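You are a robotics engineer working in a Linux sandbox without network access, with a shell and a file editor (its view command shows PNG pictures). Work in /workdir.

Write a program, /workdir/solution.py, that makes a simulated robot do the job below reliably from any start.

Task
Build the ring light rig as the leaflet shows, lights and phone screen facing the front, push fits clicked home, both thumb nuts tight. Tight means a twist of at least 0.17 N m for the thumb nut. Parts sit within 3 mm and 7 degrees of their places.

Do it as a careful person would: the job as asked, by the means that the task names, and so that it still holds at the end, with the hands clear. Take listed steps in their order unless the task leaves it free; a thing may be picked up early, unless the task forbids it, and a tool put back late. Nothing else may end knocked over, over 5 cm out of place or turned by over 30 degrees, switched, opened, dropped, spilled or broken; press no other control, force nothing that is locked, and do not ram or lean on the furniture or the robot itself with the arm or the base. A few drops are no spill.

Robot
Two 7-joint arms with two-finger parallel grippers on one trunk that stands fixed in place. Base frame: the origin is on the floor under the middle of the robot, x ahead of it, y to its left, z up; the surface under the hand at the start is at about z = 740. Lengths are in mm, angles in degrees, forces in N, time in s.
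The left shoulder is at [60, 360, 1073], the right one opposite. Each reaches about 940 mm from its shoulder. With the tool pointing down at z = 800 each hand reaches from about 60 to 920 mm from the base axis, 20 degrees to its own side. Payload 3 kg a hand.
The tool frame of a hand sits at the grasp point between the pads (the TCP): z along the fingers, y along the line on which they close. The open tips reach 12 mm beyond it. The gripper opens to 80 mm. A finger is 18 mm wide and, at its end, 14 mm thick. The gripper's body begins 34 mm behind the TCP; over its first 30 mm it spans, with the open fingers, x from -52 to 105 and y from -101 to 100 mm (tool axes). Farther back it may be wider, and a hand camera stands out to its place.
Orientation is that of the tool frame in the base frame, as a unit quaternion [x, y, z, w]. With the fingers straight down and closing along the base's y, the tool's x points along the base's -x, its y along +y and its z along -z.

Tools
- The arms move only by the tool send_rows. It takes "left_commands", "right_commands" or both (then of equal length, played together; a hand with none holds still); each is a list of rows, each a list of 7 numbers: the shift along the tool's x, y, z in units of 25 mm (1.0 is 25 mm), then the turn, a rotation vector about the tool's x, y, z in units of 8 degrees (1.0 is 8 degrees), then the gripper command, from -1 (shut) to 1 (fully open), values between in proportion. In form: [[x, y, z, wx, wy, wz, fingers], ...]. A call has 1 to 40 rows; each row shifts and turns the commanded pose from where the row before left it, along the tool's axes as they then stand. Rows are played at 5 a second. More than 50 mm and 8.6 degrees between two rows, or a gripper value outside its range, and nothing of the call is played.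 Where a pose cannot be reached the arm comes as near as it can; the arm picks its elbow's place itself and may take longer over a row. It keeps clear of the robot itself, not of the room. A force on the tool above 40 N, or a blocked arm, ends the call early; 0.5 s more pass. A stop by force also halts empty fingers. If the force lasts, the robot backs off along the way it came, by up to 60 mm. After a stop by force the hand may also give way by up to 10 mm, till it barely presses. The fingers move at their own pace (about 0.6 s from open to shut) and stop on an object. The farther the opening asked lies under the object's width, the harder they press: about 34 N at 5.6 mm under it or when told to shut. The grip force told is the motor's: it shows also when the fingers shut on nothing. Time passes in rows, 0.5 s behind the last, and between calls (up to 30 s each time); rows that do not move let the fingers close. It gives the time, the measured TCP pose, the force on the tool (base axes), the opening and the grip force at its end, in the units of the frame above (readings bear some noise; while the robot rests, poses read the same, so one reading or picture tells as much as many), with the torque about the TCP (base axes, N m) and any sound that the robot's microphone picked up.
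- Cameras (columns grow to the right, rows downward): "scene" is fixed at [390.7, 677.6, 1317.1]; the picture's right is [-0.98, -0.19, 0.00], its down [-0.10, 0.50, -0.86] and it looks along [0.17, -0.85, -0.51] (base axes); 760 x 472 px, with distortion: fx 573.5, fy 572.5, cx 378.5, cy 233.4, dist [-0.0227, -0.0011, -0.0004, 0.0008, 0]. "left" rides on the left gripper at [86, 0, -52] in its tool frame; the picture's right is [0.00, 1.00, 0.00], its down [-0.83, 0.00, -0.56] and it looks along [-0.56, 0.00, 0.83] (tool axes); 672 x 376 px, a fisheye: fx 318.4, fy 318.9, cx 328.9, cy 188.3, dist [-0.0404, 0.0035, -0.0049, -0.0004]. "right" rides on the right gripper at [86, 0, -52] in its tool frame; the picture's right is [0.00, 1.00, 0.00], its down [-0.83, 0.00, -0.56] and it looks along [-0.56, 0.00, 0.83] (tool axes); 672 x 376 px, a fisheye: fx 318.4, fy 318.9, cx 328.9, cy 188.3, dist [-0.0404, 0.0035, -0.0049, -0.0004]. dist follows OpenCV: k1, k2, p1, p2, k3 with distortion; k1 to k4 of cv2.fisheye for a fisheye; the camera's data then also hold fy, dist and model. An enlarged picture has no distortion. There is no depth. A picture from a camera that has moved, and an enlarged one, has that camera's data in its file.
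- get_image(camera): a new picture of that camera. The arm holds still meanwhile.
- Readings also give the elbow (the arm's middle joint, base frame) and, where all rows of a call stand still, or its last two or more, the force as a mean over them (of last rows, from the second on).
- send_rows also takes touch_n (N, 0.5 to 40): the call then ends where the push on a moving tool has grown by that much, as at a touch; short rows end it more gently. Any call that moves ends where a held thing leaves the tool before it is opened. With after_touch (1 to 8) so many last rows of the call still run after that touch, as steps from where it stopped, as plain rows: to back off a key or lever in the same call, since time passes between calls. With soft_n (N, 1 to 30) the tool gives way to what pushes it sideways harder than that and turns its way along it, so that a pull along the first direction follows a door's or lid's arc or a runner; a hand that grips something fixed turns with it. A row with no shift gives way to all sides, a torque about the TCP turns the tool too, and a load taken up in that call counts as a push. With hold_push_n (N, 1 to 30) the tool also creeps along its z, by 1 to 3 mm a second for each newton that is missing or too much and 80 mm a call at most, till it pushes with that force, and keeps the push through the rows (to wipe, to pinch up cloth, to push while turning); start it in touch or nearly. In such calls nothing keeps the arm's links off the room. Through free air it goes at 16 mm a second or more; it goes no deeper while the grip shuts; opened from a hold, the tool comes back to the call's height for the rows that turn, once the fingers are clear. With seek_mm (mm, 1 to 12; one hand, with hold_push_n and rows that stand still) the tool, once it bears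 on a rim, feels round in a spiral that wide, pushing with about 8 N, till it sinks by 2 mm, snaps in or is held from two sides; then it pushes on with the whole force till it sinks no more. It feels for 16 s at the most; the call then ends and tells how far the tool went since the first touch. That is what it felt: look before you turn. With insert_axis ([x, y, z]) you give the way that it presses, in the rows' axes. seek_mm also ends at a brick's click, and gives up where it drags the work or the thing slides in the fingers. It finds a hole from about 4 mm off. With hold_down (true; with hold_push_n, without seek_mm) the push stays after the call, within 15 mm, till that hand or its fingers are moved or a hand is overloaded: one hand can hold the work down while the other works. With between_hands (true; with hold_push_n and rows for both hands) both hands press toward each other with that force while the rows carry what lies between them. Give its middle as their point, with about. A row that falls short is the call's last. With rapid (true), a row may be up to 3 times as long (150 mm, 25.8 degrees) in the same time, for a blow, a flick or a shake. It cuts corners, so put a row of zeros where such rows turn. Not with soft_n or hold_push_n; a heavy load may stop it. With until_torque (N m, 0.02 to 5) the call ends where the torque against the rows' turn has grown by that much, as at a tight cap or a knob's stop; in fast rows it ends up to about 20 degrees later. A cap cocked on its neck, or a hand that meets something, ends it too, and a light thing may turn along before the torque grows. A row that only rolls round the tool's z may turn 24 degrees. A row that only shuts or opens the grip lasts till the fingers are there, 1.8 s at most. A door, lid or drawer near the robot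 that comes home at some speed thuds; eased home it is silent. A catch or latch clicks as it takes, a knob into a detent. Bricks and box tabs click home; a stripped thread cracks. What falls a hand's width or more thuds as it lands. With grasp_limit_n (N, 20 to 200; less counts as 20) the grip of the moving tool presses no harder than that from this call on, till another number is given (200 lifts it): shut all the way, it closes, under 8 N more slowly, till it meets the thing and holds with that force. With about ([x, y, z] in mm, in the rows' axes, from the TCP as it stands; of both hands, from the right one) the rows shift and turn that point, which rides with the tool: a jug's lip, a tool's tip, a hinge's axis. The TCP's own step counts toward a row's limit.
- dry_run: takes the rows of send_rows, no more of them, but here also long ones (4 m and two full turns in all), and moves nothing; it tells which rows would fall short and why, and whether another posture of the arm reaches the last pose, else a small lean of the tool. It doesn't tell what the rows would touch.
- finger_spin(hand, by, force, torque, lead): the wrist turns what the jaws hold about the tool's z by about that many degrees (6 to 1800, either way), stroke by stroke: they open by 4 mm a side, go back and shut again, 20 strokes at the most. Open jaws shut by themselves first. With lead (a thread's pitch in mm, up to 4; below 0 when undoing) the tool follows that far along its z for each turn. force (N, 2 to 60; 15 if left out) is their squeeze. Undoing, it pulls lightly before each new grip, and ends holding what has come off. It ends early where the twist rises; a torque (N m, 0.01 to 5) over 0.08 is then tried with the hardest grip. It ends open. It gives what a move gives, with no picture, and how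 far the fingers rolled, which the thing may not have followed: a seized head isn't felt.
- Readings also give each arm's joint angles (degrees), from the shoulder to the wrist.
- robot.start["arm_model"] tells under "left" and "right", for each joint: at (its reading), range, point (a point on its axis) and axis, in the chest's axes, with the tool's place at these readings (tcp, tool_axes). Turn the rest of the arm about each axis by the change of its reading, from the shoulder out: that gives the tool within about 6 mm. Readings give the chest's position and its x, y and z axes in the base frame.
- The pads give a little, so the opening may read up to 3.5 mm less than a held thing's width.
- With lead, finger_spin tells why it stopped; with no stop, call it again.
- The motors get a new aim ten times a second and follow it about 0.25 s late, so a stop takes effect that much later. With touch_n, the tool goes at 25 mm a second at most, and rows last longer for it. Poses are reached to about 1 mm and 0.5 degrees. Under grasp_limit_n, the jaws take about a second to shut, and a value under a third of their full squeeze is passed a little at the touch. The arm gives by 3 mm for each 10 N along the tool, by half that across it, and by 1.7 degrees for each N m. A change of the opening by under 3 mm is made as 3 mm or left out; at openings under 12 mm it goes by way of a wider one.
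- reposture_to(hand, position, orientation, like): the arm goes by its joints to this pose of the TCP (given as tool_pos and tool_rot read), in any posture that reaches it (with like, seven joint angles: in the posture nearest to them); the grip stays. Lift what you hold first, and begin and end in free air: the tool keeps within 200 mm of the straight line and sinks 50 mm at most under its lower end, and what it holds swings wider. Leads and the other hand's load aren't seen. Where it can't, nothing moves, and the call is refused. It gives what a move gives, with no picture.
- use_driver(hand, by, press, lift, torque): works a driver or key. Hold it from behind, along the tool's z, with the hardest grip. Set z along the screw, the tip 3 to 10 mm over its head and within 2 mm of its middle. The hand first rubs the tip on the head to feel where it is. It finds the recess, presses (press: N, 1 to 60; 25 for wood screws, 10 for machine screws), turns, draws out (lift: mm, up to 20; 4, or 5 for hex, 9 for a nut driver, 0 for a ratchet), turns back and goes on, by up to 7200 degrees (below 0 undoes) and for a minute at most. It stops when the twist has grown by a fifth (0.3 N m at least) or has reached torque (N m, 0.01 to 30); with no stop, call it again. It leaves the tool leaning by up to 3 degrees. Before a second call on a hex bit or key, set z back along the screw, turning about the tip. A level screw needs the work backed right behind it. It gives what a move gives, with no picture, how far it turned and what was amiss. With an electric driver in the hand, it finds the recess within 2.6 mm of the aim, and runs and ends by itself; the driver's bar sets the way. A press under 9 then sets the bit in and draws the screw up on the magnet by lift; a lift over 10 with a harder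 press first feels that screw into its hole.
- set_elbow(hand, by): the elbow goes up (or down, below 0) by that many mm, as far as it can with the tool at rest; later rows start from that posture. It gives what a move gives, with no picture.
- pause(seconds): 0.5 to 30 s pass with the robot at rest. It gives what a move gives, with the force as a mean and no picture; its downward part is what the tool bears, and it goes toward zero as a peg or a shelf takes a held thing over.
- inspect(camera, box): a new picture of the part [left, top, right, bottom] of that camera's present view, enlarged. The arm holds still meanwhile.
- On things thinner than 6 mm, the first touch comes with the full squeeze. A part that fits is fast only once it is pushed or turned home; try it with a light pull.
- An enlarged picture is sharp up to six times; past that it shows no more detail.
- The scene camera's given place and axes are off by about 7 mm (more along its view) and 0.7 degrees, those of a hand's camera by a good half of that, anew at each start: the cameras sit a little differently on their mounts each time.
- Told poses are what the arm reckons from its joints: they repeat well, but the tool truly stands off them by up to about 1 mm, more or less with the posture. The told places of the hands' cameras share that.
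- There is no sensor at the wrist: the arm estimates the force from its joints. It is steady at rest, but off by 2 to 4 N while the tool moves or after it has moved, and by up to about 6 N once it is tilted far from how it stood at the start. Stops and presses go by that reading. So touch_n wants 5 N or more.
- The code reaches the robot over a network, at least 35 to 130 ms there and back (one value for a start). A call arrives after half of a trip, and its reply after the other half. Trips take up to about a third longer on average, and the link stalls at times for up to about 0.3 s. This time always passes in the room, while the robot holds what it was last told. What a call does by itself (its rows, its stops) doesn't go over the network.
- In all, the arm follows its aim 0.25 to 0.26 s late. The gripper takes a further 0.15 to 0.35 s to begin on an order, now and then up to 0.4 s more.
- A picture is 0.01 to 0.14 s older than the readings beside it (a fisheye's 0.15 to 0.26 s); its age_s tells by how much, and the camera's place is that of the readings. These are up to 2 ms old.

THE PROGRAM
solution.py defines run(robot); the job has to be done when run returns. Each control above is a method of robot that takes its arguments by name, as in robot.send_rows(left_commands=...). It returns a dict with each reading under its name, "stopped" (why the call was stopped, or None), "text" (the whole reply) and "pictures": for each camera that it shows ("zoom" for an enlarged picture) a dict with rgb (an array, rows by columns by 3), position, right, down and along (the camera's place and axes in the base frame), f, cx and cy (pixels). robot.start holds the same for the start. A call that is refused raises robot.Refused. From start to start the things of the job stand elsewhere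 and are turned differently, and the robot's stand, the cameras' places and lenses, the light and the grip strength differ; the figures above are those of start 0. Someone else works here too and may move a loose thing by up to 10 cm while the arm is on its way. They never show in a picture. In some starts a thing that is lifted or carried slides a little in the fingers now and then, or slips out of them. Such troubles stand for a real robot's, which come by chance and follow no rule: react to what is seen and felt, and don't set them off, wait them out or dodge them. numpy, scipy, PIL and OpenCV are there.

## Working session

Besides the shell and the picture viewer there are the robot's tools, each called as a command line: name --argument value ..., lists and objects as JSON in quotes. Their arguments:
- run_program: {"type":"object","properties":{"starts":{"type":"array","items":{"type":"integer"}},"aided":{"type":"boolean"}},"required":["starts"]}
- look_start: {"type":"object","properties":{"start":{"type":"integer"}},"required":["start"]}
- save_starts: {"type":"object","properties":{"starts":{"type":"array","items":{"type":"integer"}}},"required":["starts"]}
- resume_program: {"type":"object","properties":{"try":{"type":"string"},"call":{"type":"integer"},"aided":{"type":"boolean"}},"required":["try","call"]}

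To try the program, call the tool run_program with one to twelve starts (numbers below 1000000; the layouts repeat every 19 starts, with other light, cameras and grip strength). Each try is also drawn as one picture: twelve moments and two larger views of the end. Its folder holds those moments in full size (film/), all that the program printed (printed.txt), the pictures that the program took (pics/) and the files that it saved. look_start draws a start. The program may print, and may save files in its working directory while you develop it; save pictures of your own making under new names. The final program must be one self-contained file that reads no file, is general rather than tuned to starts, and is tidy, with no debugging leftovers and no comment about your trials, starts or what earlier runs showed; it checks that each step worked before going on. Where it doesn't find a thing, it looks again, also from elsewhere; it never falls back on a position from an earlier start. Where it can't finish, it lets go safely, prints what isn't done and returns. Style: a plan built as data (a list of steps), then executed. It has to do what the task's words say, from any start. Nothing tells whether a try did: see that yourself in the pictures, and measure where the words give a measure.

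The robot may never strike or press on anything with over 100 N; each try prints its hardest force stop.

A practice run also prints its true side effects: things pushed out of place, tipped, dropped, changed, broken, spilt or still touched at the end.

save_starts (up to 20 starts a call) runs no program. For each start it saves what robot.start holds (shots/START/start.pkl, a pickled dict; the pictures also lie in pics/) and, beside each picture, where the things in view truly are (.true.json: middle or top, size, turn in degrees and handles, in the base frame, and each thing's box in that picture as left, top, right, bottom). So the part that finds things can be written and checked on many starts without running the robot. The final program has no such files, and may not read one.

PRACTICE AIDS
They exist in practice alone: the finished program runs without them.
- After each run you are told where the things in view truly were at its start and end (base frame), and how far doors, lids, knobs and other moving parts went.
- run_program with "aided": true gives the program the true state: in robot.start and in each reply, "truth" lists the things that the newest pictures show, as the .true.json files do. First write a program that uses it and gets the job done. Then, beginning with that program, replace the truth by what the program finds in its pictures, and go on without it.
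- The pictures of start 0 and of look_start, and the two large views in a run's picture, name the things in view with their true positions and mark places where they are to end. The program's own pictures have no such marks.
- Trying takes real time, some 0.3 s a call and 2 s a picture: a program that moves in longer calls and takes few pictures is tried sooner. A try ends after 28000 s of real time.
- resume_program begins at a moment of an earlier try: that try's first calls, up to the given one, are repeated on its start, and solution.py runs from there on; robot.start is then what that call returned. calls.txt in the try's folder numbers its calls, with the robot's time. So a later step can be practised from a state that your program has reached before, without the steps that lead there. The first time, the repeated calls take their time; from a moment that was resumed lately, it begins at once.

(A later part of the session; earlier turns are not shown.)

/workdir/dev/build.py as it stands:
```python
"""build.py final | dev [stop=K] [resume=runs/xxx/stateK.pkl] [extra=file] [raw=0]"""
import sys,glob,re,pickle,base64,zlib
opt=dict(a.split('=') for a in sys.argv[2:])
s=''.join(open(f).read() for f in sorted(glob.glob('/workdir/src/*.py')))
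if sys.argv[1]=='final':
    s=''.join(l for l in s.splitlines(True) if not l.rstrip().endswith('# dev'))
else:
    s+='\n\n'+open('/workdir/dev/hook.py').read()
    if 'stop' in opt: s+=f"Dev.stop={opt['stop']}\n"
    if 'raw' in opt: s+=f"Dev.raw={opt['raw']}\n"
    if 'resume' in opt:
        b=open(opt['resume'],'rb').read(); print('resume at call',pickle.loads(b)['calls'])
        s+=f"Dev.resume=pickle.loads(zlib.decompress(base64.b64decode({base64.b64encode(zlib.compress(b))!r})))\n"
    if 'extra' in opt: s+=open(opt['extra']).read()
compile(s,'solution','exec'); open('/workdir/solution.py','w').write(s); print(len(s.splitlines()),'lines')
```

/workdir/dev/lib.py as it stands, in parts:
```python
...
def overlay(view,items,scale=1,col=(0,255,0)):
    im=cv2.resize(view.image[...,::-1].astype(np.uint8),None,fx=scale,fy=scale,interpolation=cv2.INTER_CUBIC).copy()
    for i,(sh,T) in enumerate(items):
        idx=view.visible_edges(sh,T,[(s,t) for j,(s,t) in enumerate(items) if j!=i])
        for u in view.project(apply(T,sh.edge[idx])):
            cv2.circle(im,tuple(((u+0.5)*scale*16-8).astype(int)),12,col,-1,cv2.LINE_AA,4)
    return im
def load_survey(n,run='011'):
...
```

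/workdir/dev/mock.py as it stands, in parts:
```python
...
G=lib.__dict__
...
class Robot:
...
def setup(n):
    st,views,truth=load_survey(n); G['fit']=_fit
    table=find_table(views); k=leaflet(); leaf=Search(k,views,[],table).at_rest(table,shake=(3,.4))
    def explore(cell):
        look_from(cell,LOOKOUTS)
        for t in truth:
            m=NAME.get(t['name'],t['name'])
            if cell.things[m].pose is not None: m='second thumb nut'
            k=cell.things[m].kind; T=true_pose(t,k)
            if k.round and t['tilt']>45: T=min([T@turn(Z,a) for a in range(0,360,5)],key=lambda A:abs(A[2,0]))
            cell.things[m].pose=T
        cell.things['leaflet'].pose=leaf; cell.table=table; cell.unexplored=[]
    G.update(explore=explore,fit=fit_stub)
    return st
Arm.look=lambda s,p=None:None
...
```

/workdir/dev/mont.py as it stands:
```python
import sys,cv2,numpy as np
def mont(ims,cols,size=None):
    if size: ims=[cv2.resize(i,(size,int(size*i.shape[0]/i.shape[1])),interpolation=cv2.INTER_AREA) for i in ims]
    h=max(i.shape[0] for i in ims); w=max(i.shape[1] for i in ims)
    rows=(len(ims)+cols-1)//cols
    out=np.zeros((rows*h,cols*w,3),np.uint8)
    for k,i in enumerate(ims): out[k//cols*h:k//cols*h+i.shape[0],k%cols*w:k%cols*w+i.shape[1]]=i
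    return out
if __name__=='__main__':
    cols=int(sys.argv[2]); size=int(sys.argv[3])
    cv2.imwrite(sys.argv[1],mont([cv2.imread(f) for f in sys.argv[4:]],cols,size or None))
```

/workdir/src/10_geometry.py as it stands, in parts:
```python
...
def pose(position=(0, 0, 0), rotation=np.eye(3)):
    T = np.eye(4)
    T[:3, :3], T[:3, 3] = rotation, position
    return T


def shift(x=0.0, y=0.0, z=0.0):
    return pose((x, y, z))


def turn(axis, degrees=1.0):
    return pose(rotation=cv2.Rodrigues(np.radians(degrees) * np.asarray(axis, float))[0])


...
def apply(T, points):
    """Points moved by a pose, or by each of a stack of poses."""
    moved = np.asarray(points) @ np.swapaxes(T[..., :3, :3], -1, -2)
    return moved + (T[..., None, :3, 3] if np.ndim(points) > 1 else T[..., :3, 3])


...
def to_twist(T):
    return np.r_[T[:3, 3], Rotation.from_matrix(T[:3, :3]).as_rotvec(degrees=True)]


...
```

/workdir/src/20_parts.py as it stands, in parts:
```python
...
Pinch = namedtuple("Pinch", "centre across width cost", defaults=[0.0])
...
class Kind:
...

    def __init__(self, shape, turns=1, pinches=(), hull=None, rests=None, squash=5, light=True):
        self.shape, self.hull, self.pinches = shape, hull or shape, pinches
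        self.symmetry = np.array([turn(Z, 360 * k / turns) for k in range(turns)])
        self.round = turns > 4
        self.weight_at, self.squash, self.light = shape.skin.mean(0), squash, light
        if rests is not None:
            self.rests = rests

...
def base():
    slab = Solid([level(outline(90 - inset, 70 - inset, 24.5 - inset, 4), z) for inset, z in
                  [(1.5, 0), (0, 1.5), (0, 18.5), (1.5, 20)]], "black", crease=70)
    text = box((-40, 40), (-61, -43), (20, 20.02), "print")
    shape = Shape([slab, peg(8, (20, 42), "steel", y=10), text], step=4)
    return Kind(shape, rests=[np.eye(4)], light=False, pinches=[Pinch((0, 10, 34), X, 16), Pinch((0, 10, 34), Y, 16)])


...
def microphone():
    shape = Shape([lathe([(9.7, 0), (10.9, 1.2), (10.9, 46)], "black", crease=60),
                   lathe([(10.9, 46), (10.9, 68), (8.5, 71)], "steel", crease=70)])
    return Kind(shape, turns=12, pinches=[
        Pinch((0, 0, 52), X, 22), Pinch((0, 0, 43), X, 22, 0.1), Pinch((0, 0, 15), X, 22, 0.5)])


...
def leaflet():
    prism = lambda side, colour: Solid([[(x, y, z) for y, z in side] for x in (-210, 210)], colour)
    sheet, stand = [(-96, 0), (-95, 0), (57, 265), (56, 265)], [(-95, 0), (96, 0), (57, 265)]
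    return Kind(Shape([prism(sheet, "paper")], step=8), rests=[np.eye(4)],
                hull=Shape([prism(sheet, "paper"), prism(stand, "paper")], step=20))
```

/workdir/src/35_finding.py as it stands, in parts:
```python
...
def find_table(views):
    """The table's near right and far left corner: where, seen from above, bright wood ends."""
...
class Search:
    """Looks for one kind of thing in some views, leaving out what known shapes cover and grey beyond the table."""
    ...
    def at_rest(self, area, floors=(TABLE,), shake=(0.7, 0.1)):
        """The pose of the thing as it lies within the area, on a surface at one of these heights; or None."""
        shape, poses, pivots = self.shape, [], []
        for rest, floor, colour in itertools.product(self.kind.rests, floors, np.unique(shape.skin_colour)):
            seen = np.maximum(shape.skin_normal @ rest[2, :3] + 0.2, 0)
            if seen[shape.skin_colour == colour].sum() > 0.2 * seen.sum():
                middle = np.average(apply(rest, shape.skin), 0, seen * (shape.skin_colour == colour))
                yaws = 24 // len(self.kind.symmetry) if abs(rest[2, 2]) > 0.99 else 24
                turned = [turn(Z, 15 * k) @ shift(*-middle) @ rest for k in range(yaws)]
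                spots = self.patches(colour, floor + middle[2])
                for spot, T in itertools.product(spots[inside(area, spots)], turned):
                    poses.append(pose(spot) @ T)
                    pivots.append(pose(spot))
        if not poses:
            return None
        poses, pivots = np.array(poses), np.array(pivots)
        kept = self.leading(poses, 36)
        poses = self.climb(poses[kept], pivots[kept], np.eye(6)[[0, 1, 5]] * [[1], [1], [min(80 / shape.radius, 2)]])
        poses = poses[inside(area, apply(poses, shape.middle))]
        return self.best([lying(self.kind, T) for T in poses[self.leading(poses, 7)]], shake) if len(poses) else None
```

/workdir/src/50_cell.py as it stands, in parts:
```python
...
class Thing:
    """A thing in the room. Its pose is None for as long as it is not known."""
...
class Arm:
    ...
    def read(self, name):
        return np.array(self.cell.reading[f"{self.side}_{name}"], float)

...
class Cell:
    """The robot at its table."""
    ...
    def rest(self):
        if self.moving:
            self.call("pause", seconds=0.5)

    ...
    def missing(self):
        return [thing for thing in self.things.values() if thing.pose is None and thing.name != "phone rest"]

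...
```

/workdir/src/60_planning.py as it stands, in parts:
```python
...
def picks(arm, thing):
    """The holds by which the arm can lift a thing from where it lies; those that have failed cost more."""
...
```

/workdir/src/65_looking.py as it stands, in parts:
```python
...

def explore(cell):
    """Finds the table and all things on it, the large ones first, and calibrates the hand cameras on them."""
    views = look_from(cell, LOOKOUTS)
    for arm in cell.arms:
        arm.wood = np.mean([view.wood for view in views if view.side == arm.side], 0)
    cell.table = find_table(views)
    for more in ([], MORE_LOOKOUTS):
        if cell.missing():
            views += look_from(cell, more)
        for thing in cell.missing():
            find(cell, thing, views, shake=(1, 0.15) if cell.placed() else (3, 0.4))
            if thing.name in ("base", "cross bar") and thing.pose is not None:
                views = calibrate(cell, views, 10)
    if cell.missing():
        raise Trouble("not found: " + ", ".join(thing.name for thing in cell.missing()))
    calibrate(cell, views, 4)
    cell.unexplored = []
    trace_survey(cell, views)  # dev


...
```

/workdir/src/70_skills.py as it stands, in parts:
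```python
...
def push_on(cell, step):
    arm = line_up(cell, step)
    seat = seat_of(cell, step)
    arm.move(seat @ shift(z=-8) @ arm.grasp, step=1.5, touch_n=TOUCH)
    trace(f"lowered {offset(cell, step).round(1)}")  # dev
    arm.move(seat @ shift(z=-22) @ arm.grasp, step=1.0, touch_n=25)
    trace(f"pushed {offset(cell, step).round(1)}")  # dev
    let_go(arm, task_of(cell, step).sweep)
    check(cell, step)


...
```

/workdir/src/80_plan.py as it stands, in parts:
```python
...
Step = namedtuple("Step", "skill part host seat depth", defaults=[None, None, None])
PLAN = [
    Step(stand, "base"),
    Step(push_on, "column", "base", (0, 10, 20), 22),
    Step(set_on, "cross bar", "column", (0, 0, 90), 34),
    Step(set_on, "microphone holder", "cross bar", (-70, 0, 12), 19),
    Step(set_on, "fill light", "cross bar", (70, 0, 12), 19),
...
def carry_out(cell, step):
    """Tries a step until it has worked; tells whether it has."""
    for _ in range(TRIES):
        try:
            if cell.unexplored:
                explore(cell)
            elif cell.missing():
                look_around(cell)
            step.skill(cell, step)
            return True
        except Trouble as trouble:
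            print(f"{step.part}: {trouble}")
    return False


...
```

```bash
cd /workdir && cat > dev/t9.py <<'EOF'
from mock import *
import types
def cell_of(n):
    st=setup(n); cell=Cell(Robot(st),{name:Thing(name,k) for name,k in KINDS}); G['explore'](cell); return cell
KINDS=[(n,k()) for n,k in THINGS]
if __name__=='__main__':
  for n in map(int,sys.argv[1:]):
    cell=cell_of(n); t0=time.time()
    print(n,'table',cell.table[0],'leaflet',cell.things['leaflet'].pose[:2,3],'base',to_twist(cell.things['base'].pose)[[0,1,5]].round())
    out=[]
    for s in PLAN:
        t=cell.things[s.part]; o=[picks(a,t) for a in cell.arms]
        out.append(f"{s.part[:9]}@{apply(t.pose,t.kind.shape.middle)[:2].round().astype(int)} {len(o[0].cost)}/{len(o[1].cost)}")
    print('  ',' | '.join(out),'%.1fs'%(time.time()-t0))
EOF
cd dev && python3 t9.py 0 1 2 3 4 5 6 7 8 9
```

```text
0 table [ 390. -905.] leaflet [ 817.09 -173.14] base [ 657. -228.  176.]
   base@[ 657 -228] 9/17 | column@[ 486 -412] 128/164 | cross bar@[736 108] 12/0 | microphon@[618 104] 69/65 | fill ligh@[469  69] 161/155 | first thu@[ 513 -171] 24/24 | second th@[ 471 -267] 24/24 | microphon@[ 811 -160] 0/0 | foam wind@[ 590 -104] 132/134 | ring ligh@[ 603 -602] 0/213 | phone cra@[ 638 -390] 0/40 | phone@[ 807 -416] 0/45 3.1s
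1 table [ 400. -895.] leaflet [ 993.42 -248.82] base [ 706. -244.   64.]
   base@[ 706 -244] 9/78 | column@[ 573 -419] 0/164 | cross bar@[702 -45] 23/32 | microphon@[ 451 -159] 85/88 | fill ligh@[499 124] 156/138 | first thu@[ 552 -213] 24/24 | second th@[ 555 -323] 18/24 | microphon@[473  12] 78/78 | foam wind@[769 124] 116/44 | ring ligh@[ 741 -602] 0/97 | phone cra@[ 515 -550] 0/102 | phone@[ 676 -448] 0/137 1.8s
2 table [ 350. -910.] leaflet [ 945.85 -258.84] base [ 674. -246.  179.]
   base@[ 674 -246] 6/75 | column@[ 478 -417] 132/164 | cross bar@[687  94] 38/30 | microphon@[ 564 -358] 4/42 | fill ligh@[516  88] 165/151 | first thu@[ 539 -226] 24/24 | second th@[ 428 -228] 24/24 | microphon@[ 733 -116] 32/108 | foam wind@[ 558 -114] 162/178 | ring ligh@[ 603 -592] 0/203 | phone cra@[ 425 -525] 0/80 | phone@[ 718 -420] 0/178 2.2s
3 table [ 450. -900.] leaflet [1012.33 -278.15] base [ 750. -257.  -74.]
   base@[ 750 -257] 0/66 | column@[ 487 -346] 92/164 | cross bar@[804  95] 18/2 | microphon@[ 547 -122] 79/87 | fill ligh@[643  71] 129/104 | first thu@[653 -94] 24/24 | second th@[ 540 -261] 24/24 | microphon@[502  -8] 118/120 | foam wind@[706 227] 170/32 | ring ligh@[ 683 -593] 0/167 | phone cra@[ 673 -424] 0/58 | phone@[ 778 -444] 0/168 1.9s
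4 table [ 500. -800.] leaflet [1084.67  -95.44] base [ 790. -125.  -53.]
   base@[ 790 -125] 5/44 | column@[ 726 -287] 0/156 | cross bar@[862 161] 8/0 | microphon@[686  77] 51/47 | fill ligh@[646 215] 149/75 | first thu@[ 577 -108] 24/24 | second th@[ 627 -257] 18/24 | microphon@[568 155] 54/54 | foam wind@[582  48] 136/136 | ring ligh@[ 837 -510] 0/72 | phone cra@[ 563 -478] 0/120 | phone@[ 892 -324] 0/55 1.7s
5 table [ 405. -845.] leaflet [ 921.36 -261.66] base [ 627. -161.  -96.]
   base@[ 627 -161] 50/71 | column@[ 451 -309] 164/164 | cross bar@[713 151] 37/5 | microphon@[492 -71] 79/81 | fill ligh@[568 115] 148/110 | first thu@[ 511 -285] 10/18 | second th@[ 460 -199] 24/24 | microphon@[847  17] 0/0 | foam wind@[620   6] 80/80 | ring ligh@[ 676 -547] 0/178 | phone cra@[ 735 -342] 0/22 | phone@[ 630 -342] 45/228 1.8s
6 table [ 305. -805.] leaflet [ 895.98 -154.94] base [ 511. -158.   79.]
   base@[ 511 -158] 77/80 | column@[ 492 -310] 134/156 | cross bar@[690  64] 37/28 | microphon@[463 141] 49/49 | fill ligh@[363 167] 137/137 | first thu@[ 346 -192] 24/24 | second th@[ 346 -266] 22/24 | microphon@[361 -59] 118/118 | foam wind@[556  23] 158/160 | ring ligh@[ 567 -500] 0/158 | phone cra@[ 396 -432] 0/112 | phone@[ 592 -354] 45/191 2.3s
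7 table [ 355. -900.] leaflet [ 924.98 -235.65] base [ 675. -222.  -12.]
   base@[ 675 -222] 18/77 | column@[ 481 -305] 164/164 | cross bar@[739  40] 28/19 | microphon@[575  59] 78/71 | fill ligh@[413  58] 154/154 | first thu@[ 426 -212] 24/24 | second th@[ 435 -377] 8/24 | microphon@[ 506 -135] 108/110 | foam wind@[479 -30] 84/84 | ring ligh@[ 627 -604] 0/190 | phone cra@[ 382 -465] 0/76 | phone@[ 662 -425] 0/185 1.9s
8 table [ 405. -795.] leaflet [ 987.47 -193.92] base [ 736. -107.    4.]
   base@[ 736 -107] 36/72 | column@[ 444 -226] 162/164 | cross bar@[740 171] 38/2 | microphon@[ 564 -215] 51/65 | fill ligh@[479 213] 157/137 | first thu@[ 524 -113] 24/24 | second th@[ 460 -107] 24/24 | microphon@[527 120] 76/76 | foam wind@[522  -8] 174/180 | ring ligh@[ 696 -502] 0/158 | phone cra@[ 522 -315] 18/117 | phone@[ 698 -334] 0/187 2.3s
9 table [ 400. -850.] leaflet [ 974.08 -214.8 ] base [ 721. -195.  142.]
   base@[ 721 -195] 9/80 | column@[ 485 -366] 156/164 | cross bar@[863 164] 14/0 | microphon@[492  65] 50/50 | fill ligh@[515 178] 143/116 | first thu@[ 517 -179] 24/24 | second th@[ 554 -239] 24/24 | microphon@[661 -23] 120/106 | foam wind@[574 224] 88/28 | ring ligh@[ 659 -554] 0/176 | phone cra@[ 632 -400] 0/66 | phone@[ 741 -390] 0/181 2.0s
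```

```bash
cd /workdir/dev && cat t5.py && cat > t10.py <<'EOF'
from lib import *
import lib
lib.DEBUG=True
ims=[]
for n in map(int,sys.argv[1:]):
    st,views,truth=load_survey(n)
    table=find_table(views); k=leaflet(); T=Search(k,views,[],table).at_rest(table,shake=(3,.4))
    print(n,table[0],to_twist(T))
    ims+=[overlay(v,[(k.shape,T)]) for v in views[1:5]]
cv2.imwrite('/tmp/o.png',np.vstack([np.hstack(ims[k:k+2]) for k in range(0,len(ims),2)]))
EOF
python3 t10.py 0 5
```

```text
from lib import *
import lib
lib.DEBUG='-v' in sys.argv
KI={n:globals()[n]() for n in TN.values()}
def err(k,T,Tt):
    e=[to_twist(inverse(Tt@shift(*k.shape.middle))@T@S@shift(*k.shape.middle)) for S in k.symmetry]
    e=min(e,key=lambda v:np.linalg.norm(v[3:]))
    return np.linalg.norm(e[:3]),np.linalg.norm(e[3:5] if k.round else e[3:])
for n in [int(a) for a in sys.argv[1:] if a!='-v']:
    st,views,truth=load_survey(n); t0=time.time()
    items=[(TN[t['name']],true_pose(t,KI[TN[t['name']]])) for t in truth]
    area=find_table(views)
    found=[];out=[]; mounts=np.zeros((2,6))
    for m in ['base','leaflet','ring_light','bar','phone','holder','cradle','fill_light','microphone','foam','thumb_nut','thumb_nut','column']:
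        k=KI[m]
        if lib.DEBUG: print(m)
        T=Search(k,views,[(KI[a].hull,B) for a,B in found],area).at_rest(area,shake=(3,0.4) if m=='base' else (1,0.15))
        if T is None: out.append(m+' NONE'); continue
        found.append((m,T))
        if m in('base','bar','column'):
            r=fit([lying(KI[a],B) for a,B in found],views,reach=10 if m!='column' else 4,shake=(0.5,0.05),mount=(4,0.5))
            found=[(a,B) for (a,_),B in zip(found,r.poses)]; mounts+=r.mounts
            views=[v.moved(r.mounts[SIDES.index(v.side)]) for v in views]
    print(n,'%.0fs'%(time.time()-t0),*out,*[m[:4]+' %.1f/%.0f'%min(err(KI[m],T,Tt) for mm,Tt in items if mm==m) for m,T in found if m!='leaflet'])
    print('  ',mounts.ravel())
    [ 834.92 -174.74  872.49] [ 0.01 -0.01  1.  ] 90 19764 0.59 0.37 2628
    [ 857.12 -172.92  872.5 ] [-0.01 -0.01  1.  ] 94 18917 0.62 0.27 1326
    [ 838.88 -148.4   872.49] [ 0.01 -0.02  1.  ] 90 18807 0.57 0.27 1342
    [ 894.87 -195.57  872.48] [-0.   -0.01  1.  ] 107 15349 0.61 0.21 603
    [ 886.95 -150.38  872.51] [ 0.01 -0.    1.  ] 71 15302 0.49 0.21 651
    [ 856.06 -114.25  872.49] [-0. -0.  1.] 86 15640 0.53 0.20 611
    [ 878.34 -187.87  872.52] [-0. -0.  1.] 102 16121 0.62 0.20 617
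0 [ 390. -905.] [ 817.09 -173.14  739.77   -0.01   -1.12   90.12]
    [ 902.2  -262.76  872.49] [ 0. -0.  1.] -86 62207 0.72 0.87 46821
    [ 827.98 -252.54  872.51] [-0.01  0.01  1.  ] 73 37369 0.60 0.35 4117
    [ 923.9  -367.86  872.49] [-0.01  0.    1.  ] -82 39053 0.57 0.27 2859
    [ 866.52 -253.21  872.5 ] [-0.01 -0.02  1.  ] 61 33790 0.60 0.33 3447
    [ 838.58 -243.68  872.53] [0.01 0.02 1.  ] 71 36079 0.59 0.32 3336
    [ 810.7  -226.97  872.49] [0.01 0.01 1.  ] 78 35739 0.58 0.27 2392
    [ 840.84 -243.92  872.5 ] [0. 0. 1.] 80 32320 0.66 0.20 1195
5 [ 405. -845.] [ 921.36 -261.66  739.94   -0.16    0.05  -86.29]
```

View /tmp/o.png

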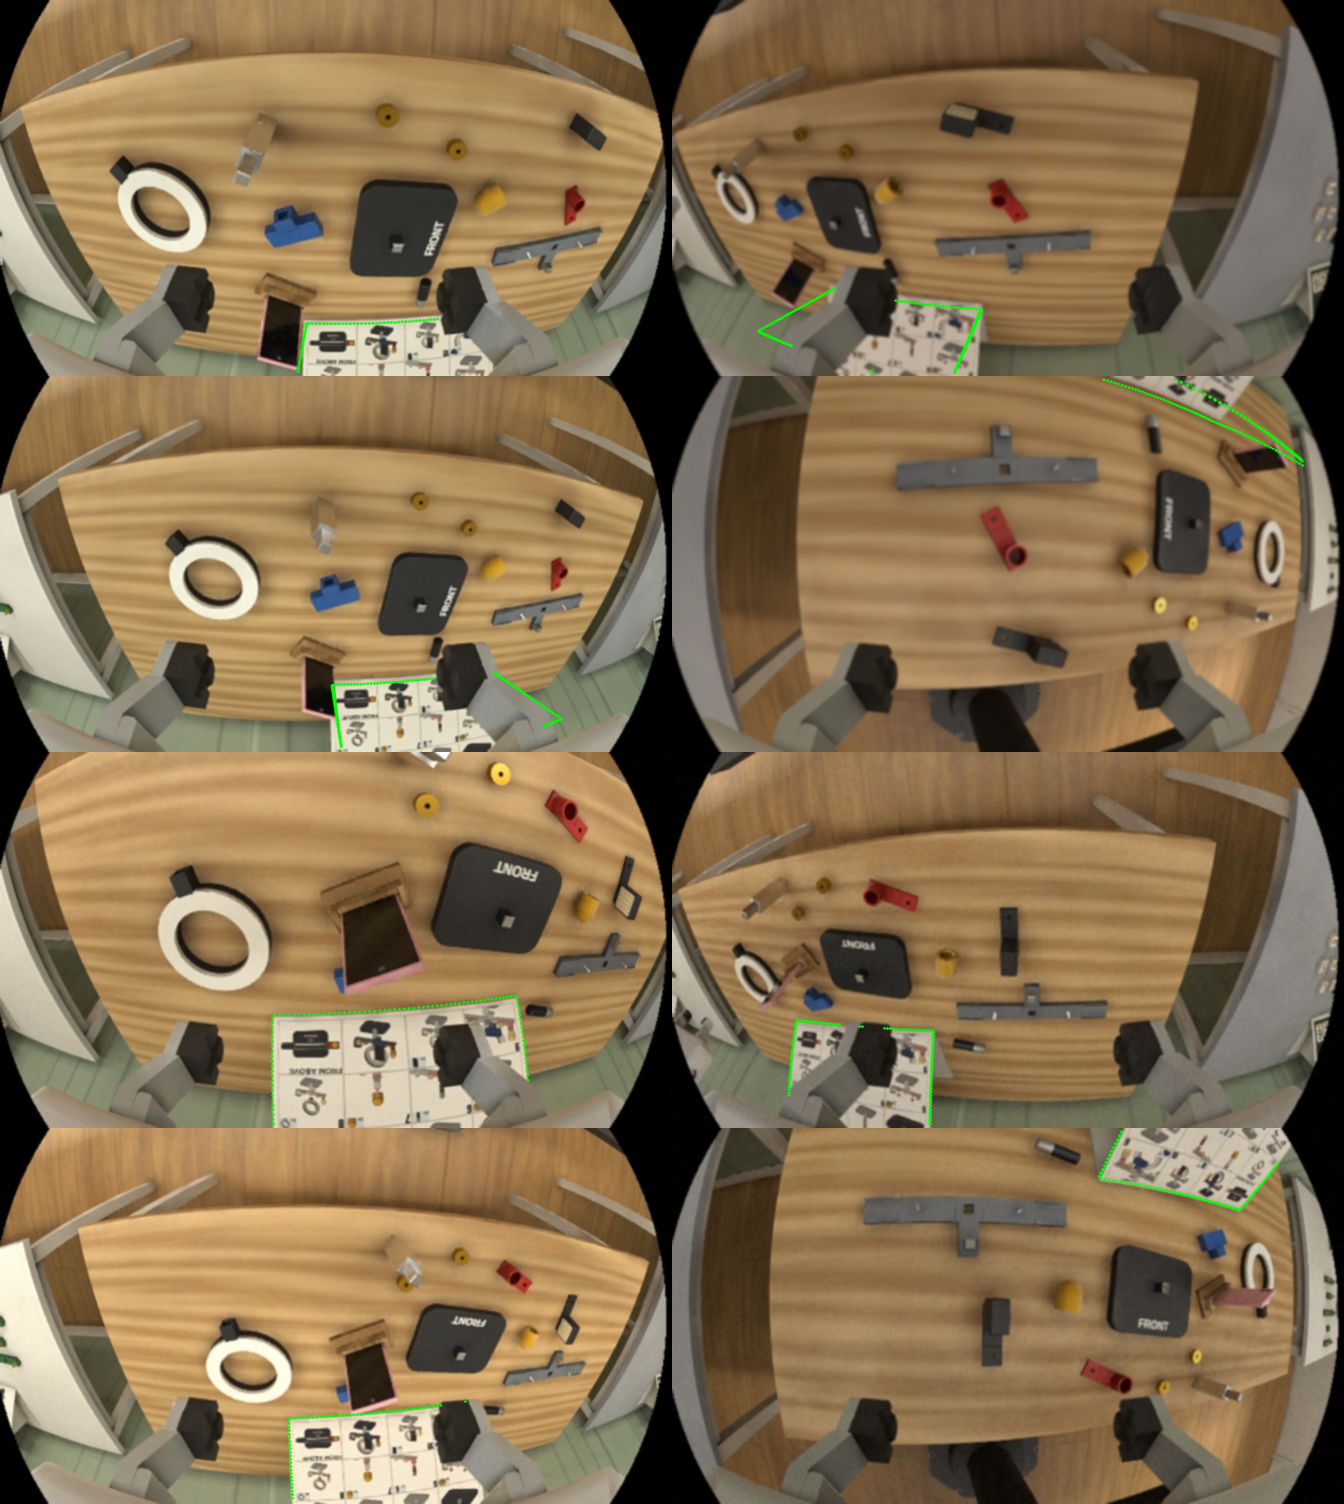

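```bash
cd /workdir && python3 - <<'EOF'
import re
def sub(f,a,b,n=1):
    s=open(f).read(); assert s.count(a)>=1,(f,a); open(f,'w').write(s.replace(a,b) if n==0 else s.replace(a,b,n))
sub('src/20_parts.py',"rests=None, squash=5, light=True):\n        self.shape, self.hull, self.pinches = shape, hull or shape, pinches",
 "rests=None, yaws=range(0, 360, 15), squash=5, light=True):\n        self.shape, self.hull, self.pinches, self.yaws = shape, hull or shape, pinches, yaws")
sub('src/20_parts.py',"""rests=[np.eye(4)],
                hull=""","""rests=[np.eye(4)], yaws=range(-135, -44, 15),
                hull=""")
sub('src/20_parts.py',"Pinch((0, 0, 15), X, 22, 0.5)])","Pinch((0, 0, 15), X, 22, 0.5),\n        Pinch((0, 0, 35.5), Z, 71, 2)])")
sub('src/35_finding.py',"""                yaws = 24 // len(self.kind.symmetry) if abs(rest[2, 2]) > 0.99 else 24
                turned = [turn(Z, 15 * k) @ shift(*-middle) @ rest for k in range(yaws)]
""","""                period = 360 / len(self.kind.symmetry) if abs(rest[2, 2]) > 0.99 else 360
                turned = [turn(Z, yaw) @ shift(*-middle) @ rest for yaw in self.kind.yaws if yaw < period]
""")
sub('src/80_plan.py',"""PLAN = [
""","""PLAN = [
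    Step(explore, "table"),
""")
sub('src/80_plan.py',"""            if cell.unexplored:
                explore(cell)
            elif cell.missing():""","""            if cell.missing() and not cell.unexplored:""")
sub('src/65_looking.py',"def explore(cell):","def explore(cell, step):")
sub('src/70_skills.py',"touch_n=25","touch_n=30")
sub('dev/mock.py',"def explore(cell):","def explore(cell,step=None):")
sub('dev/mock.py',"    G.update(explore=explore,fit=fit_stub)\n","    G.update(explore=explore,fit=fit_stub); PLAN[0]=PLAN[0]._replace(skill=explore)\n")
EOF
cd dev && python3 t10.py 0 | head -3; cd .. && python3 dev/build.py dev
```

```text
    [ 993.08 -174.34  872.48] [-0.01  0.    1.  ] -90 24472 0.75 0.67 10954
    [1009.06 -250.18  872.5 ] [0. 0. 1.] -84 19513 0.67 0.24 1046
    [ 991.79 -263.86  872.49] [-0.  0.  1.] -91 18334 0.55 0.35 2176
1959 lines
```

run_program --starts '[1]' --aided true

```text
start 1: the program ran to its end; ended at 156 s after 75 calls; force stops 0; side effects: rl bar is still touched; picture: runs/012_start1/film.png
truly, at the start (base frame, mm): weighted base middle [706.0, -244.0, 761.0], turned 64.0 degrees; cross bar middle [702.0, -45.0, 756.0], turned 177.0 degrees; microphone holder middle [451.0, -159.0, 756.0], turned -106.0 degrees; fill light middle [499.0, 124.0, 766.0], turned -102.0 degrees; pink phone middle [676.0, -448.0, 823.0], turned -61.0 degrees; square column middle [573.0, -419.0, 802.0], turned -123.0 degrees; thumb nut middle [552.0, -213.0, 748.0], turned 33.0 degrees; thumb nut middle [555.0, -323.0, 748.0], turned -131.0 degrees; microphone middle [473.0, 12.0, 751.0], turned 21.0 degrees; foam windshield middle [769.0, 124.0, 758.0], turned -164.0 degrees; ring light middle [741.0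, -602.0, 752.0], turned -90.0 degrees; phone cradle middle [515.0, -550.0, 753.0], turned -62.0 degrees; phone rest middle [676.0, -448.0, 755.0], turned -61.0 degrees
truly, at the end (base frame, mm): weighted base middle [625.0, 125.0, 761.0], turned -90.0 degrees; cross bar middle [612.0, 126.0, 931.0], turned -90.0 degrees; microphone holder middle [451.0, -159.0, 756.0], turned -106.0 degrees; fill light middle [499.0, 124.0, 766.0], turned -102.0 degrees; pink phone middle [676.0, -448.0, 823.0], turned -61.0 degrees; square column middle [635.0, 124.0, 822.0], turned -89.0 degrees; thumb nut middle [552.0, -213.0, 748.0], turned 33.0 degrees; thumb nut middle [555.0, -323.0, 748.0], turned -131.0 degrees; microphone middle [473.0, 12.0, 751.0], turned 21.0 degrees; foam windshield middle [769.0, 124.0, 758.0], turned -164.0 degrees; ring light middle [741.0, -602.0, 752.0], turned -90.0 degrees; phone cradle middle [515.0, -550.0, 753.0], turned -62.0 degrees
7] (z [740.0, 782.0] yaw -90.0 tilt 0)
[54 t116] column off [-0.2 -0.2 28.5 -0.5  0.1 -0.2]
[55 t118]   r send_r 1 {'touch_n': 8.0} -> [632.2, 124.5, 890.0] F[0.6, 0.2, -1.2] M[0.07, 0.08, -0.05] w13.9
[56 t120]   r send_r 22 {'touch_n': 8.0} -> [632.2, 125.0, 886.4] F[1.2, 0.2, -0.4] M[-0.04, 0.06, 0.06] w13.9 STOP stopped in row 7 (right hand): the force on the tool changed by as much as was asked; the commanded pose now l
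[56 t120] lowered [ 0.1  0.2 20.9  0.2  0.3 -0.2]
[57 t128]   r send_r 40 {'touch_n': 30} -> [636.0, 124.7, 864.5] F[0.4, -6.6, 27.1] M[-0.01, 0.23, -0.15] w13.9 HEARD snap
[58 t129]   r send_r 3 {'touch_n': 30} -> [636.1, 124.8, 864.5] F[-2.0, -8.6, 32.0] M[-0.01, 0.21, -0.17] w13.9
[58 t129] pushed [ 1.  -5.2 -1.  -0.8 -0.4 -0.2]
[59 t131]   r send_r 1  -> [636.0, 124.6, 864.4] F[0.8, -0.9, -1.7] M[0.15, 0.05, -0.05] w26.1
[60 t133]   r send_r 5  -> [631.4, 124.0, 903.6] F[0.9, -1.7, -1.4] M[0.22, 0.1, -0.12] w26.1
[63 t134] #7 check [0.69 0.7 ]: column [636.  126.4 823.6] vs truth [1.  2.4 1.6] (z [760.0, 884.0] yaw -89.0 tilt 0); base [625.9 126.  762.5] vs truth [0.9 1.  1.5] (z [740.0, 782.0] yaw -90.0 tilt 0)
[63 t134] column sits [-0.6 -0.1  0.2  0.  -0.3  0.4]
[63 t134] ===== step 3 cross bar (cpu 62)
[64 t137]   r repost   -> [621.7, -252.0, 1095.7] F[0.3, -0.7, -0.2] M[0.07, -0.01, -0.01] w26.1 dq5
[65 t139]   r repost   -> [379.5, -468.1, 1120.2] F[0.1, -0.8, -0.9] M[0.14, -0.04, -0.01] w26.1 dq1
[66 t141]   l repost   -> [672.6, -66.8, 986.4] F[-1.6, 0.0, -1.4] M[0.26, -0.29, 0.17] w79.9 dq2
[67 t142]   l repost   -> [672.1, -67.0, 826.3] F[0.4, -1.5, -0.6] M[0.09, 0.02, 0.16] w79.9 dq3
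[68 t144]   l send_r 1  -> [672.1, -66.8, 826.1] F[0.2, -1.5, 0.0] M[0.01, -0.01, 0.14] w52.1
[70 t145] #8 locate: cross bar [701.7 -45.3 756. ] vs truth [-0.3 -0.3  0. ] (z [740.0, 771.0] yaw 177.0 tilt 0)
[71 t149]   l send_r 4 {'touch_n': 8.0} -> [673.5, -68.1, 757.1] F[-0.1, -2.6, 0.6] M[0.22, -0.08, 0.2] w52.1
[72 t151]   l send_r 1  -> [673.5, -68.0, 757.1] F[-0.6, -1.3, -0.2] M[0.06, -0.19, 0.26] w35.6
[73 t152]   l send_r 6  -> [673.5, -68.2, 807.2] F[0.0, 0.0, -2.7] M[0.13, 0.02, 0.19] w35.6
[74 t154]   l repost   -> [673.3, -67.9, 887.9] F[0.3, -0.7, -1.5] M[0.04, 0.08, -0.06] w35.6 dq1
[75 t156]   l repost   -> [636.5, 99.0, 931.5] F[1.7, -1.2, -3.0] M[0.19, 0.17, 0.14] w35.6 dq0
cross bar: the right arm finds no clear way
cross bar: the right arm finds no clear way
cross bar: the right arm finds no clear way
Not done: cross bar
```

```bash
cd /workdir && cut -c1-210 runs/012_start1/printed.txt | head -90; head -12 runs/012_start1/calls.txt; tail -3 runs/012_start1/calls.txt; ls runs/012_start1
```

```text
[0 t0] ===== step 0 table (cpu 1)
[1 t3]   r repost   -> [568.8, -484.7, 1154.2] F[2.0, -0.7, -0.5] M[0.21, 0.14, 0.01] w79.9 dq1
[2 t6]   r repost   -> [572.0, -560.3, 1103.5] F[1.0, -1.2, 0.4] M[0.16, 0.06, 0.09] w79.9 dq2
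[5 t10]   l repost   -> [579.9, 185.8, 1068.9] F[-0.8, -1.6, -0.9] M[0.29, 0.0, 0.08] w79.9 dq3
[6 t14]   l repost   -> [571.8, 205.6, 1105.1] F[-0.3, 0.2, -0.5] M[0.08, -0.11, -0.08] w79.9 dq2
[9 t18]   l repost   -> [488.7, 163.1, 1119.9] F[-0.4, -0.3, -0.7] M[0.04, -0.06, -0.01] w79.9 dq1
[10 t21]   l repost   -> [385.4, 141.7, 1137.5] F[1.1, -0.9, -1.1] M[0.0, 0.1, 0.08] w79.9 dq1
[13 t25]   r repost   -> [576.4, -204.0, 1099.5] F[0.8, -1.3, -0.4] M[0.13, -0.09, -0.05] w79.9 dq2
[16 t30]   r repost   -> [389.2, -392.8, 1145.1] F[-0.1, -0.1, 0.6] M[0.03, -0.04, -0.05] w79.9 dq0
[18 t31] #1 survey table [ 400. -895.] mounts [array([-1.1, -0.7,  1.6, -0.2, -0. , -0.2]), array([ 2.5, -0.3,  0.4, -0.3,  0.2,  0.4])]
      base [ 706. -243.  761.] up [-0.  0.  1.] vs truth [0.  0.8 0.4] (z [740.0
      leaflet [ 997. -247.  873.] up [ 0. -0.  1.] 
      ring light [ 742. -603.  752.] up [ 0. -1.  0.] vs truth [ 1.2 -0.8 -0.1] (z [74
      cross bar [701. -44. 756.] up [ 0. -0.  1.] vs truth [-0.7  1.5 -0.4] (z [74
      phone [ 677. -448.  823.] up [-0.  0.  1.] vs truth [ 0.9 -0.1  0. ] (z [75
      microphone holder [ 450. -158.  756.] up [-0.  0.  1.] vs truth [-1.1  0.8 -0.2] (z [74
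      phone cradle [ 515. -551.  753.] up [-0.   1.  -0.1] vs truth [-0.3 -0.6 -0.3] (z [73
      fill light [497. 126. 766.] up [ 0. -0.  1.] vs truth [-1.5  2.4 -0. ] (z [74
      microphone [472.  13. 751.] up [-0. -1. -0.] vs truth [-1.3  0.9  0. ] (z [74
      foam windshield [769. 125. 759.] up [-0. -1.  0.] vs truth [0.3 1.4 0.7] (z [739.0
      first thumb nut [ 552. -212.  748.] up [-0.  0.  1.] vs truth [-0.   0.7  0.1] (z [74
      second thumb nut [ 555. -323.  748.] up [-0. -0.  1.] vs truth [-0.1  0.3  0. ] (z [74
      column [ 573. -420.  802.] up [-0.  0.  1.] vs truth [ 0.2 -0.6  0. ] (z [74
      phone rest [ 677. -446.  755.] up [-0.  0.  1.] vs truth [ 0.7  2.1 -0. ] (z [74
[18 t31] ===== step 1 base (cpu 16)
[18 t31] base at [ 670. -220.  -90.]: 40.7
[18 t31] base at [ 685. -235. -120.]: 34.9
[18 t31] base at [ 685. -220.  -60.]: 37.2
[18 t31] base at [ 730. -220. -105.]: 33.0
[18 t31] base at [ 715. -250.  -75.]: 34.7
[18 t31] base at [ 760. -235.  -60.]: 37.3
[18 t31] base at [ 775. -220.  -90.]: 39.3
[18 t31] base at [ 745. -265. -120.]: 34.6
[18 t31] base at [ 775. -280.  -75.]: 62.1
[18 t31] base at [ 700. -280. -105.]: 33.2
[18 t31] base at [ 775. -295. -105.]: 40.1
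[18 t31] base at [625. 125. -90.]: 30.3
[18 t31] base at [ 760. -325.  -60.]: 1026.3
[18 t31] base at [ 625.   80. -120.]: 1008.7
[19 t65]   r repost   -> [698.5, -238.9, 844.5] F[-0.7, -0.2, -0.6] M[0.03, -0.12, -0.1] w79.9 dq1
[20 t67]   r send_r 1  -> [698.4, -239.3, 844.3] F[-0.9, -0.1, -0.4] M[0.0, -0.16, -0.1] w32.3
[22 t68] #2 locate: base [ 705.2 -244.2  762. ] vs truth [-0.8 -0.2  1. ] (z [740.0, 782.0] yaw 64.0 tilt 0)
[23 t72]   r send_r 4 {'touch_n': 8.0} -> [696.6, -240.4, 775.2] F[0.8, -0.9, -1.6] M[0.06, 0.06, -0.04] w32.3
[24 t73]   r send_r 1  -> [696.8, -239.9, 775.5] F[2.5, 1.5, -2.1] M[-0.28, 0.02, -0.18] w15.8
[25 t75]   r send_r 6  -> [696.4, -240.7, 824.3] F[-0.4, -0.4, -18.3] M[0.12, 0.14, -0.01] w15.8
[26 t78]   r repost   -> [699.5, -61.6, 827.6] F[0.3, -1.0, -16.7] M[0.26, -0.02, -0.15] w15.8 dq1
[27 t81]   r repost   -> [634.7, 124.5, 833.9] F[1.4, -1.1, -17.8] M[0.02, -0.13, -0.18] w15.8 dq1
[28 t82]   r repost   -> [635.1, 125.1, 808.9] F[0.8, -1.1, -15.1] M[0.19, -0.23, -0.04] w15.8 dq0
[29 t83]   r send_r 4 {'touch_n': 8.0} -> [633.9, 124.9, 780.3] F[-0.9, 0.3, -16.0] M[-0.02, -0.36, 0.04] w15.8
[30 t86]   r send_r 10 {'touch_n': 8.0} -> [634.5, 124.7, 775.8] F[0.6, -0.2, -15.2] M[0.13, -0.06, -0.21] w15.8 STOP stopped in row 7 (right hand): the force on the tool changed by as much as was asked; the co
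[31 t87]   r send_r 1  -> [634.8, 124.5, 776.2] F[1.0, -0.6, -0.1] M[0.04, -0.06, -0.01] w30.0
[32 t88]   r send_r 5  -> [634.5, 124.2, 836.2] F[1.8, -0.6, -1.5] M[0.05, 0.05, -0.08] w30.0
[34 t89] #3 locate: base [625.  125.4 762.1] vs truth [0.  0.4 1.1] (z [740.0, 782.0] yaw -90.0 tilt 0)
[34 t89] ===== step 2 column (cpu 61)
[35 t93]   r repost   -> [573.3, -419.8, 914.8] F[-0.1, 0.0, -1.0] M[0.03, -0.12, -0.01] w30.0 dq2
[36 t94]   r send_r 1  -> [573.3, -419.6, 915.0] F[-0.1, 0.2, -0.8] M[-0.01, -0.12, 0.0] w30.0
[38 t95] #4 locate: column [ 574.6 -418.6  802.2] vs truth [1.6 0.4 0.2] (z [740.0, 864.0] yaw -123.0 tilt 0)
[39 t99]   r send_r 4 {'touch_n': 8.0} -> [575.5, -418.6, 844.8] F[0.3, 0.1, -0.1] M[0.02, -0.15, -0.02] w30.0
[40 t100]   r send_r 1  -> [575.5, -418.6, 844.9] F[0.3, 0.2, -0.1] M[0.06, -0.17, 0.0] w13.9
[41 t102]   r send_r 6  -> [574.9, -419.0, 894.4] F[2.9, -2.1, -0.6] M[0.25, 0.2, -0.11] w13.9
[42 t104]   l repost   -> [379.7, 468.8, 1119.5] F[0.1, -2.2, -0.9] M[0.4, 0.09, 0.02] w79.9 dq1
[43 t106]   r repost   -> [634.7, 125.4, 918.0] F[-0.8, -2.0, 0.0] M[0.15, -0.2, 0.01] w13.9 dq2
[44 t110]   l repost   -> [628.6, 345.0, 861.7] F[-1.2, 2.7, -0.8] M[0.01, 0.5, 0.33] w79.9 dq1
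[47 t111] #5 measure [0.68 0.44]: column [635.  126.1 876. ] vs truth [1.  0.1 1. ] (z [813.0, 937.0] yaw -90.0 tilt 1); base [623.6 125.2 762.6] vs truth [-1.4  0.2  1.6] (z [740.0, 782.0] yaw -90.0 tilt 0)
[47 t111] column off [ 1.7 -2.5 52.2  0.6 -0.1 -0.9]
[48 t113]   r send_r 4 {'touch_n': 8.0} -> [632.1, 124.5, 893.0] F[0.3, -0.9, -1.2] M[0.11, -0.02, -0.03] w13.9
[49 t114]   r send_r 1 {'touch_n': 8.0} -> [630.7, 123.8, 894.6] F[0.3, -0.6, -0.8] M[0.06, 0.03, -0.05] w13.9
[50 t114]   r send_r 1 {'touch_n': 8.0} -> [632.9, 124.4, 893.1] F[-0.5, 0.6, -1.4] M[0.0, -0.05, -0.08] w13.9
[51 t115]   r send_r 1 {'touch_n': 8.0} -> [631.3, 124.2, 893.9] F[0.8, 0.9, -1.1] M[-0.05, 0.07, -0.03] w13.9
[54 t116] #6 measure [0.67 0.43]: column [632.2 124.9 852.3] vs truth [1.2 0.9 1.3] (z [789.0, 913.0] yaw -89.0 tilt 1); base [623.9 125.5 762.7] vs truth [-1.1  0.5  1.7] (z [740.0, 782.0] yaw -90.0 tilt 0)
[54 t116] column off [-0.2 -0.2 28.5 -0.5  0.1 -0.2]
[55 t118]   r send_r 1 {'touch_n': 8.0} -> [632.2, 124.5, 890.0] F[0.6, 0.2, -1.2] M[0.07, 0.08, -0.05] w13.9
[56 t120]   r send_r 22 {'touch_n': 8.0} -> [632.2, 125.0, 886.4] F[1.2, 0.2, -0.4] M[-0.04, 0.06, 0.06] w13.9 STOP stopped in row 7 (right hand): the force on the tool changed by as much as was asked; the comm
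[56 t120] lowered [ 0.1  0.2 20.9  0.2  0.3 -0.2]
[57 t128]   r send_r 40 {'touch_n': 30} -> [636.0, 124.7, 864.5] F[0.4, -6.6, 27.1] M[-0.01, 0.23, -0.15] w13.9 HEARD snap
[58 t129]   r send_r 3 {'touch_n': 30} -> [636.1, 124.8, 864.5] F[-2.0, -8.6, 32.0] M[-0.01, 0.21, -0.17] w13.9
[58 t129] pushed [ 1.  -5.2 -1.  -0.8 -0.4 -0.2]
[59 t131]   r send_r 1  -> [636.0, 124.6, 864.4] F[0.8, -0.9, -1.7] M[0.15, 0.05, -0.05] w26.1
[60 t133]   r send_r 5  -> [631.4, 124.0, 903.6] F[0.9, -1.7, -1.4] M[0.22, 0.1, -0.12] w26.1
[63 t134] #7 check [0.69 0.7 ]: column [636.  126.4 823.6] vs truth [1.  2.4 1.6] (z [760.0, 884.0] yaw -89.0 tilt 0); base [625.9 126.  762.5] vs truth [0.9 1.  1.5] (z [740.0, 782.0] yaw -90.0 tilt 0)
[63 t134] column sits [-0.6 -0.1  0.2  0.  -0.3  0.4]
[63 t134] ===== step 3 cross bar (cpu 62)
[64 t137]   r repost   -> [621.7, -252.0, 1095.7] F[0.3, -0.7, -0.2] M[0.07, -0.01, -0.01] w26.1 dq5
[65 t139]   r repost   -> [379.5, -468.1, 1120.2] F[0.1, -0.8, -0.9] M[0.14, -0.04, -0.01] w26.1 dq1
[66 t141]   l repost   -> [672.6, -66.8, 986.4] F[-1.6, 0.0, -1.4] M[0.26, -0.29, 0.17] w79.9 dq2
[67 t142]   l repost   -> [672.1, -67.0, 826.3] F[0.4, -1.5, -0.6] M[0.09, 0.02, 0.16] w79.9 dq3
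[68 t144]   l send_r 1  -> [672.1, -66.8, 826.1] F[0.2, -1.5, 0.0] M[0.01, -0.01, 0.14] w52.1
[70 t145] #8 locate: cross bar [701.7 -45.3 756. ] vs truth [-0.3 -0.3  0. ] (z [740.0, 771.0] yaw 177.0 tilt 0)
[71 t149]   l send_r 4 {'touch_n': 8.0} -> [673.5, -68.1, 757.1] F[-0.1, -2.6, 0.6] M[0.22, -0.08, 0.2] w52.1
[72 t151]   l send_r 1  -> [673.5, -68.0, 757.1] F[-0.6, -1.3, -0.2] M[0.06, -0.19, 0.26] w35.6
1 3.3 s reposture_to
2 6.3 s reposture_to
3 7.4 s pause
4 7.5 s get_image
5 10.5 s reposture_to
6 13.5 s reposture_to
7 14.6 s pause
8 14.7 s get_image
9 17.8 s reposture_to
10 20.8 s reposture_to
11 21.9 s pause
12 22.0 s get_image
73 152.4 s send_rows
74 153.6 s reposture_to
75 156.3 s reposture_to
calls.txt
film
film.png
look001.jpg
look001.pkl
look002.jpg
look002.pkl
look003.jpg
look003.pkl
look004.jpg
look004.pkl
look005.jpg
look005.pkl
look006.jpg
look006.pkl
look007.jpg
look007.pkl
look008.jpg
look008.pkl
pics
printed.txt
solution.py
state0.pkl
state1.pkl
state2.pkl
state3.pkl
```

View /workdir/runs/012_start1/film.png

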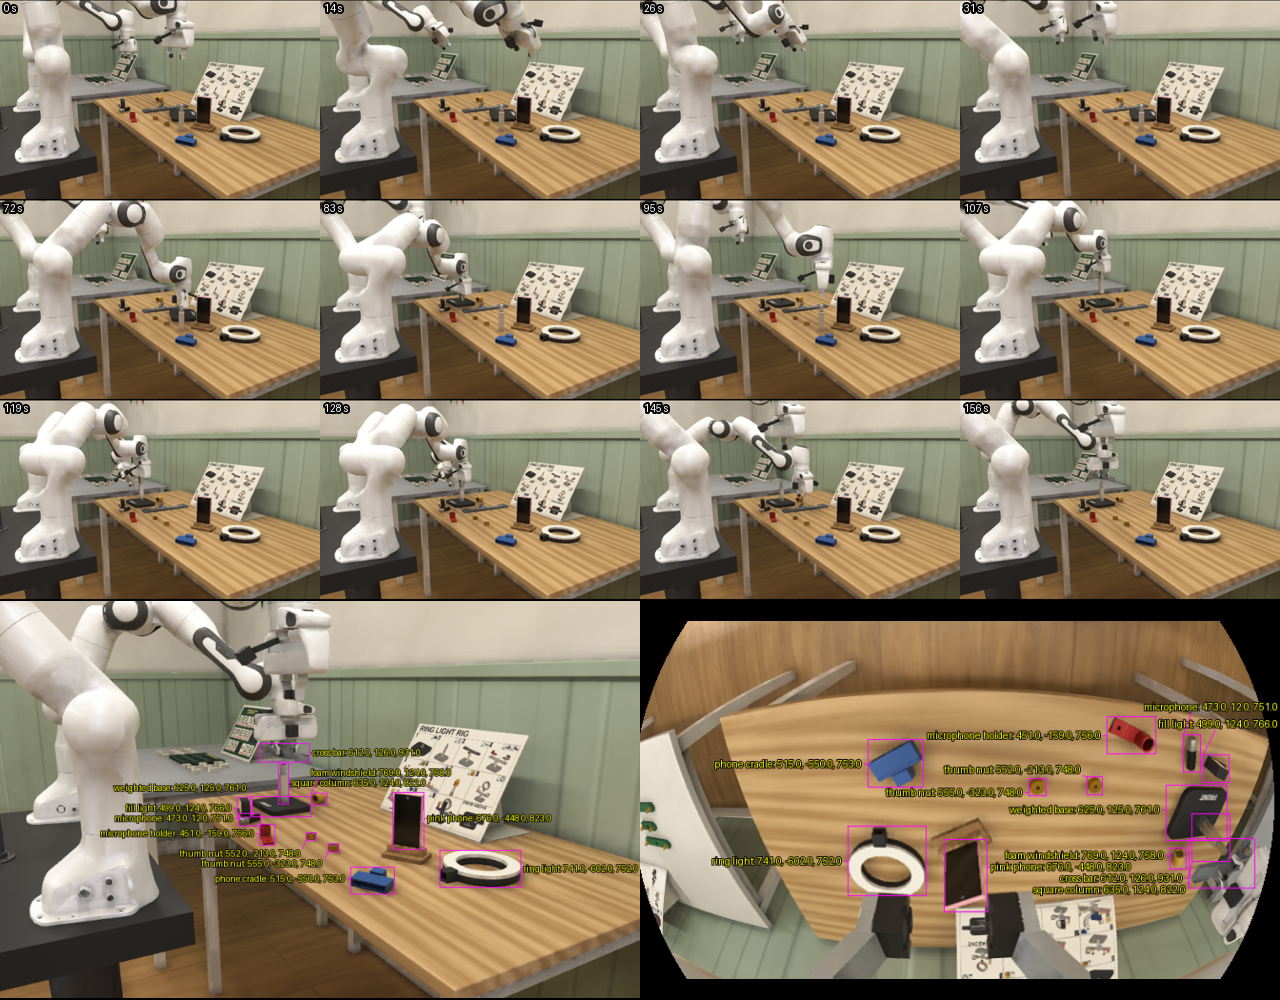

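View /workdir/runs/012_start1/look006.jpg

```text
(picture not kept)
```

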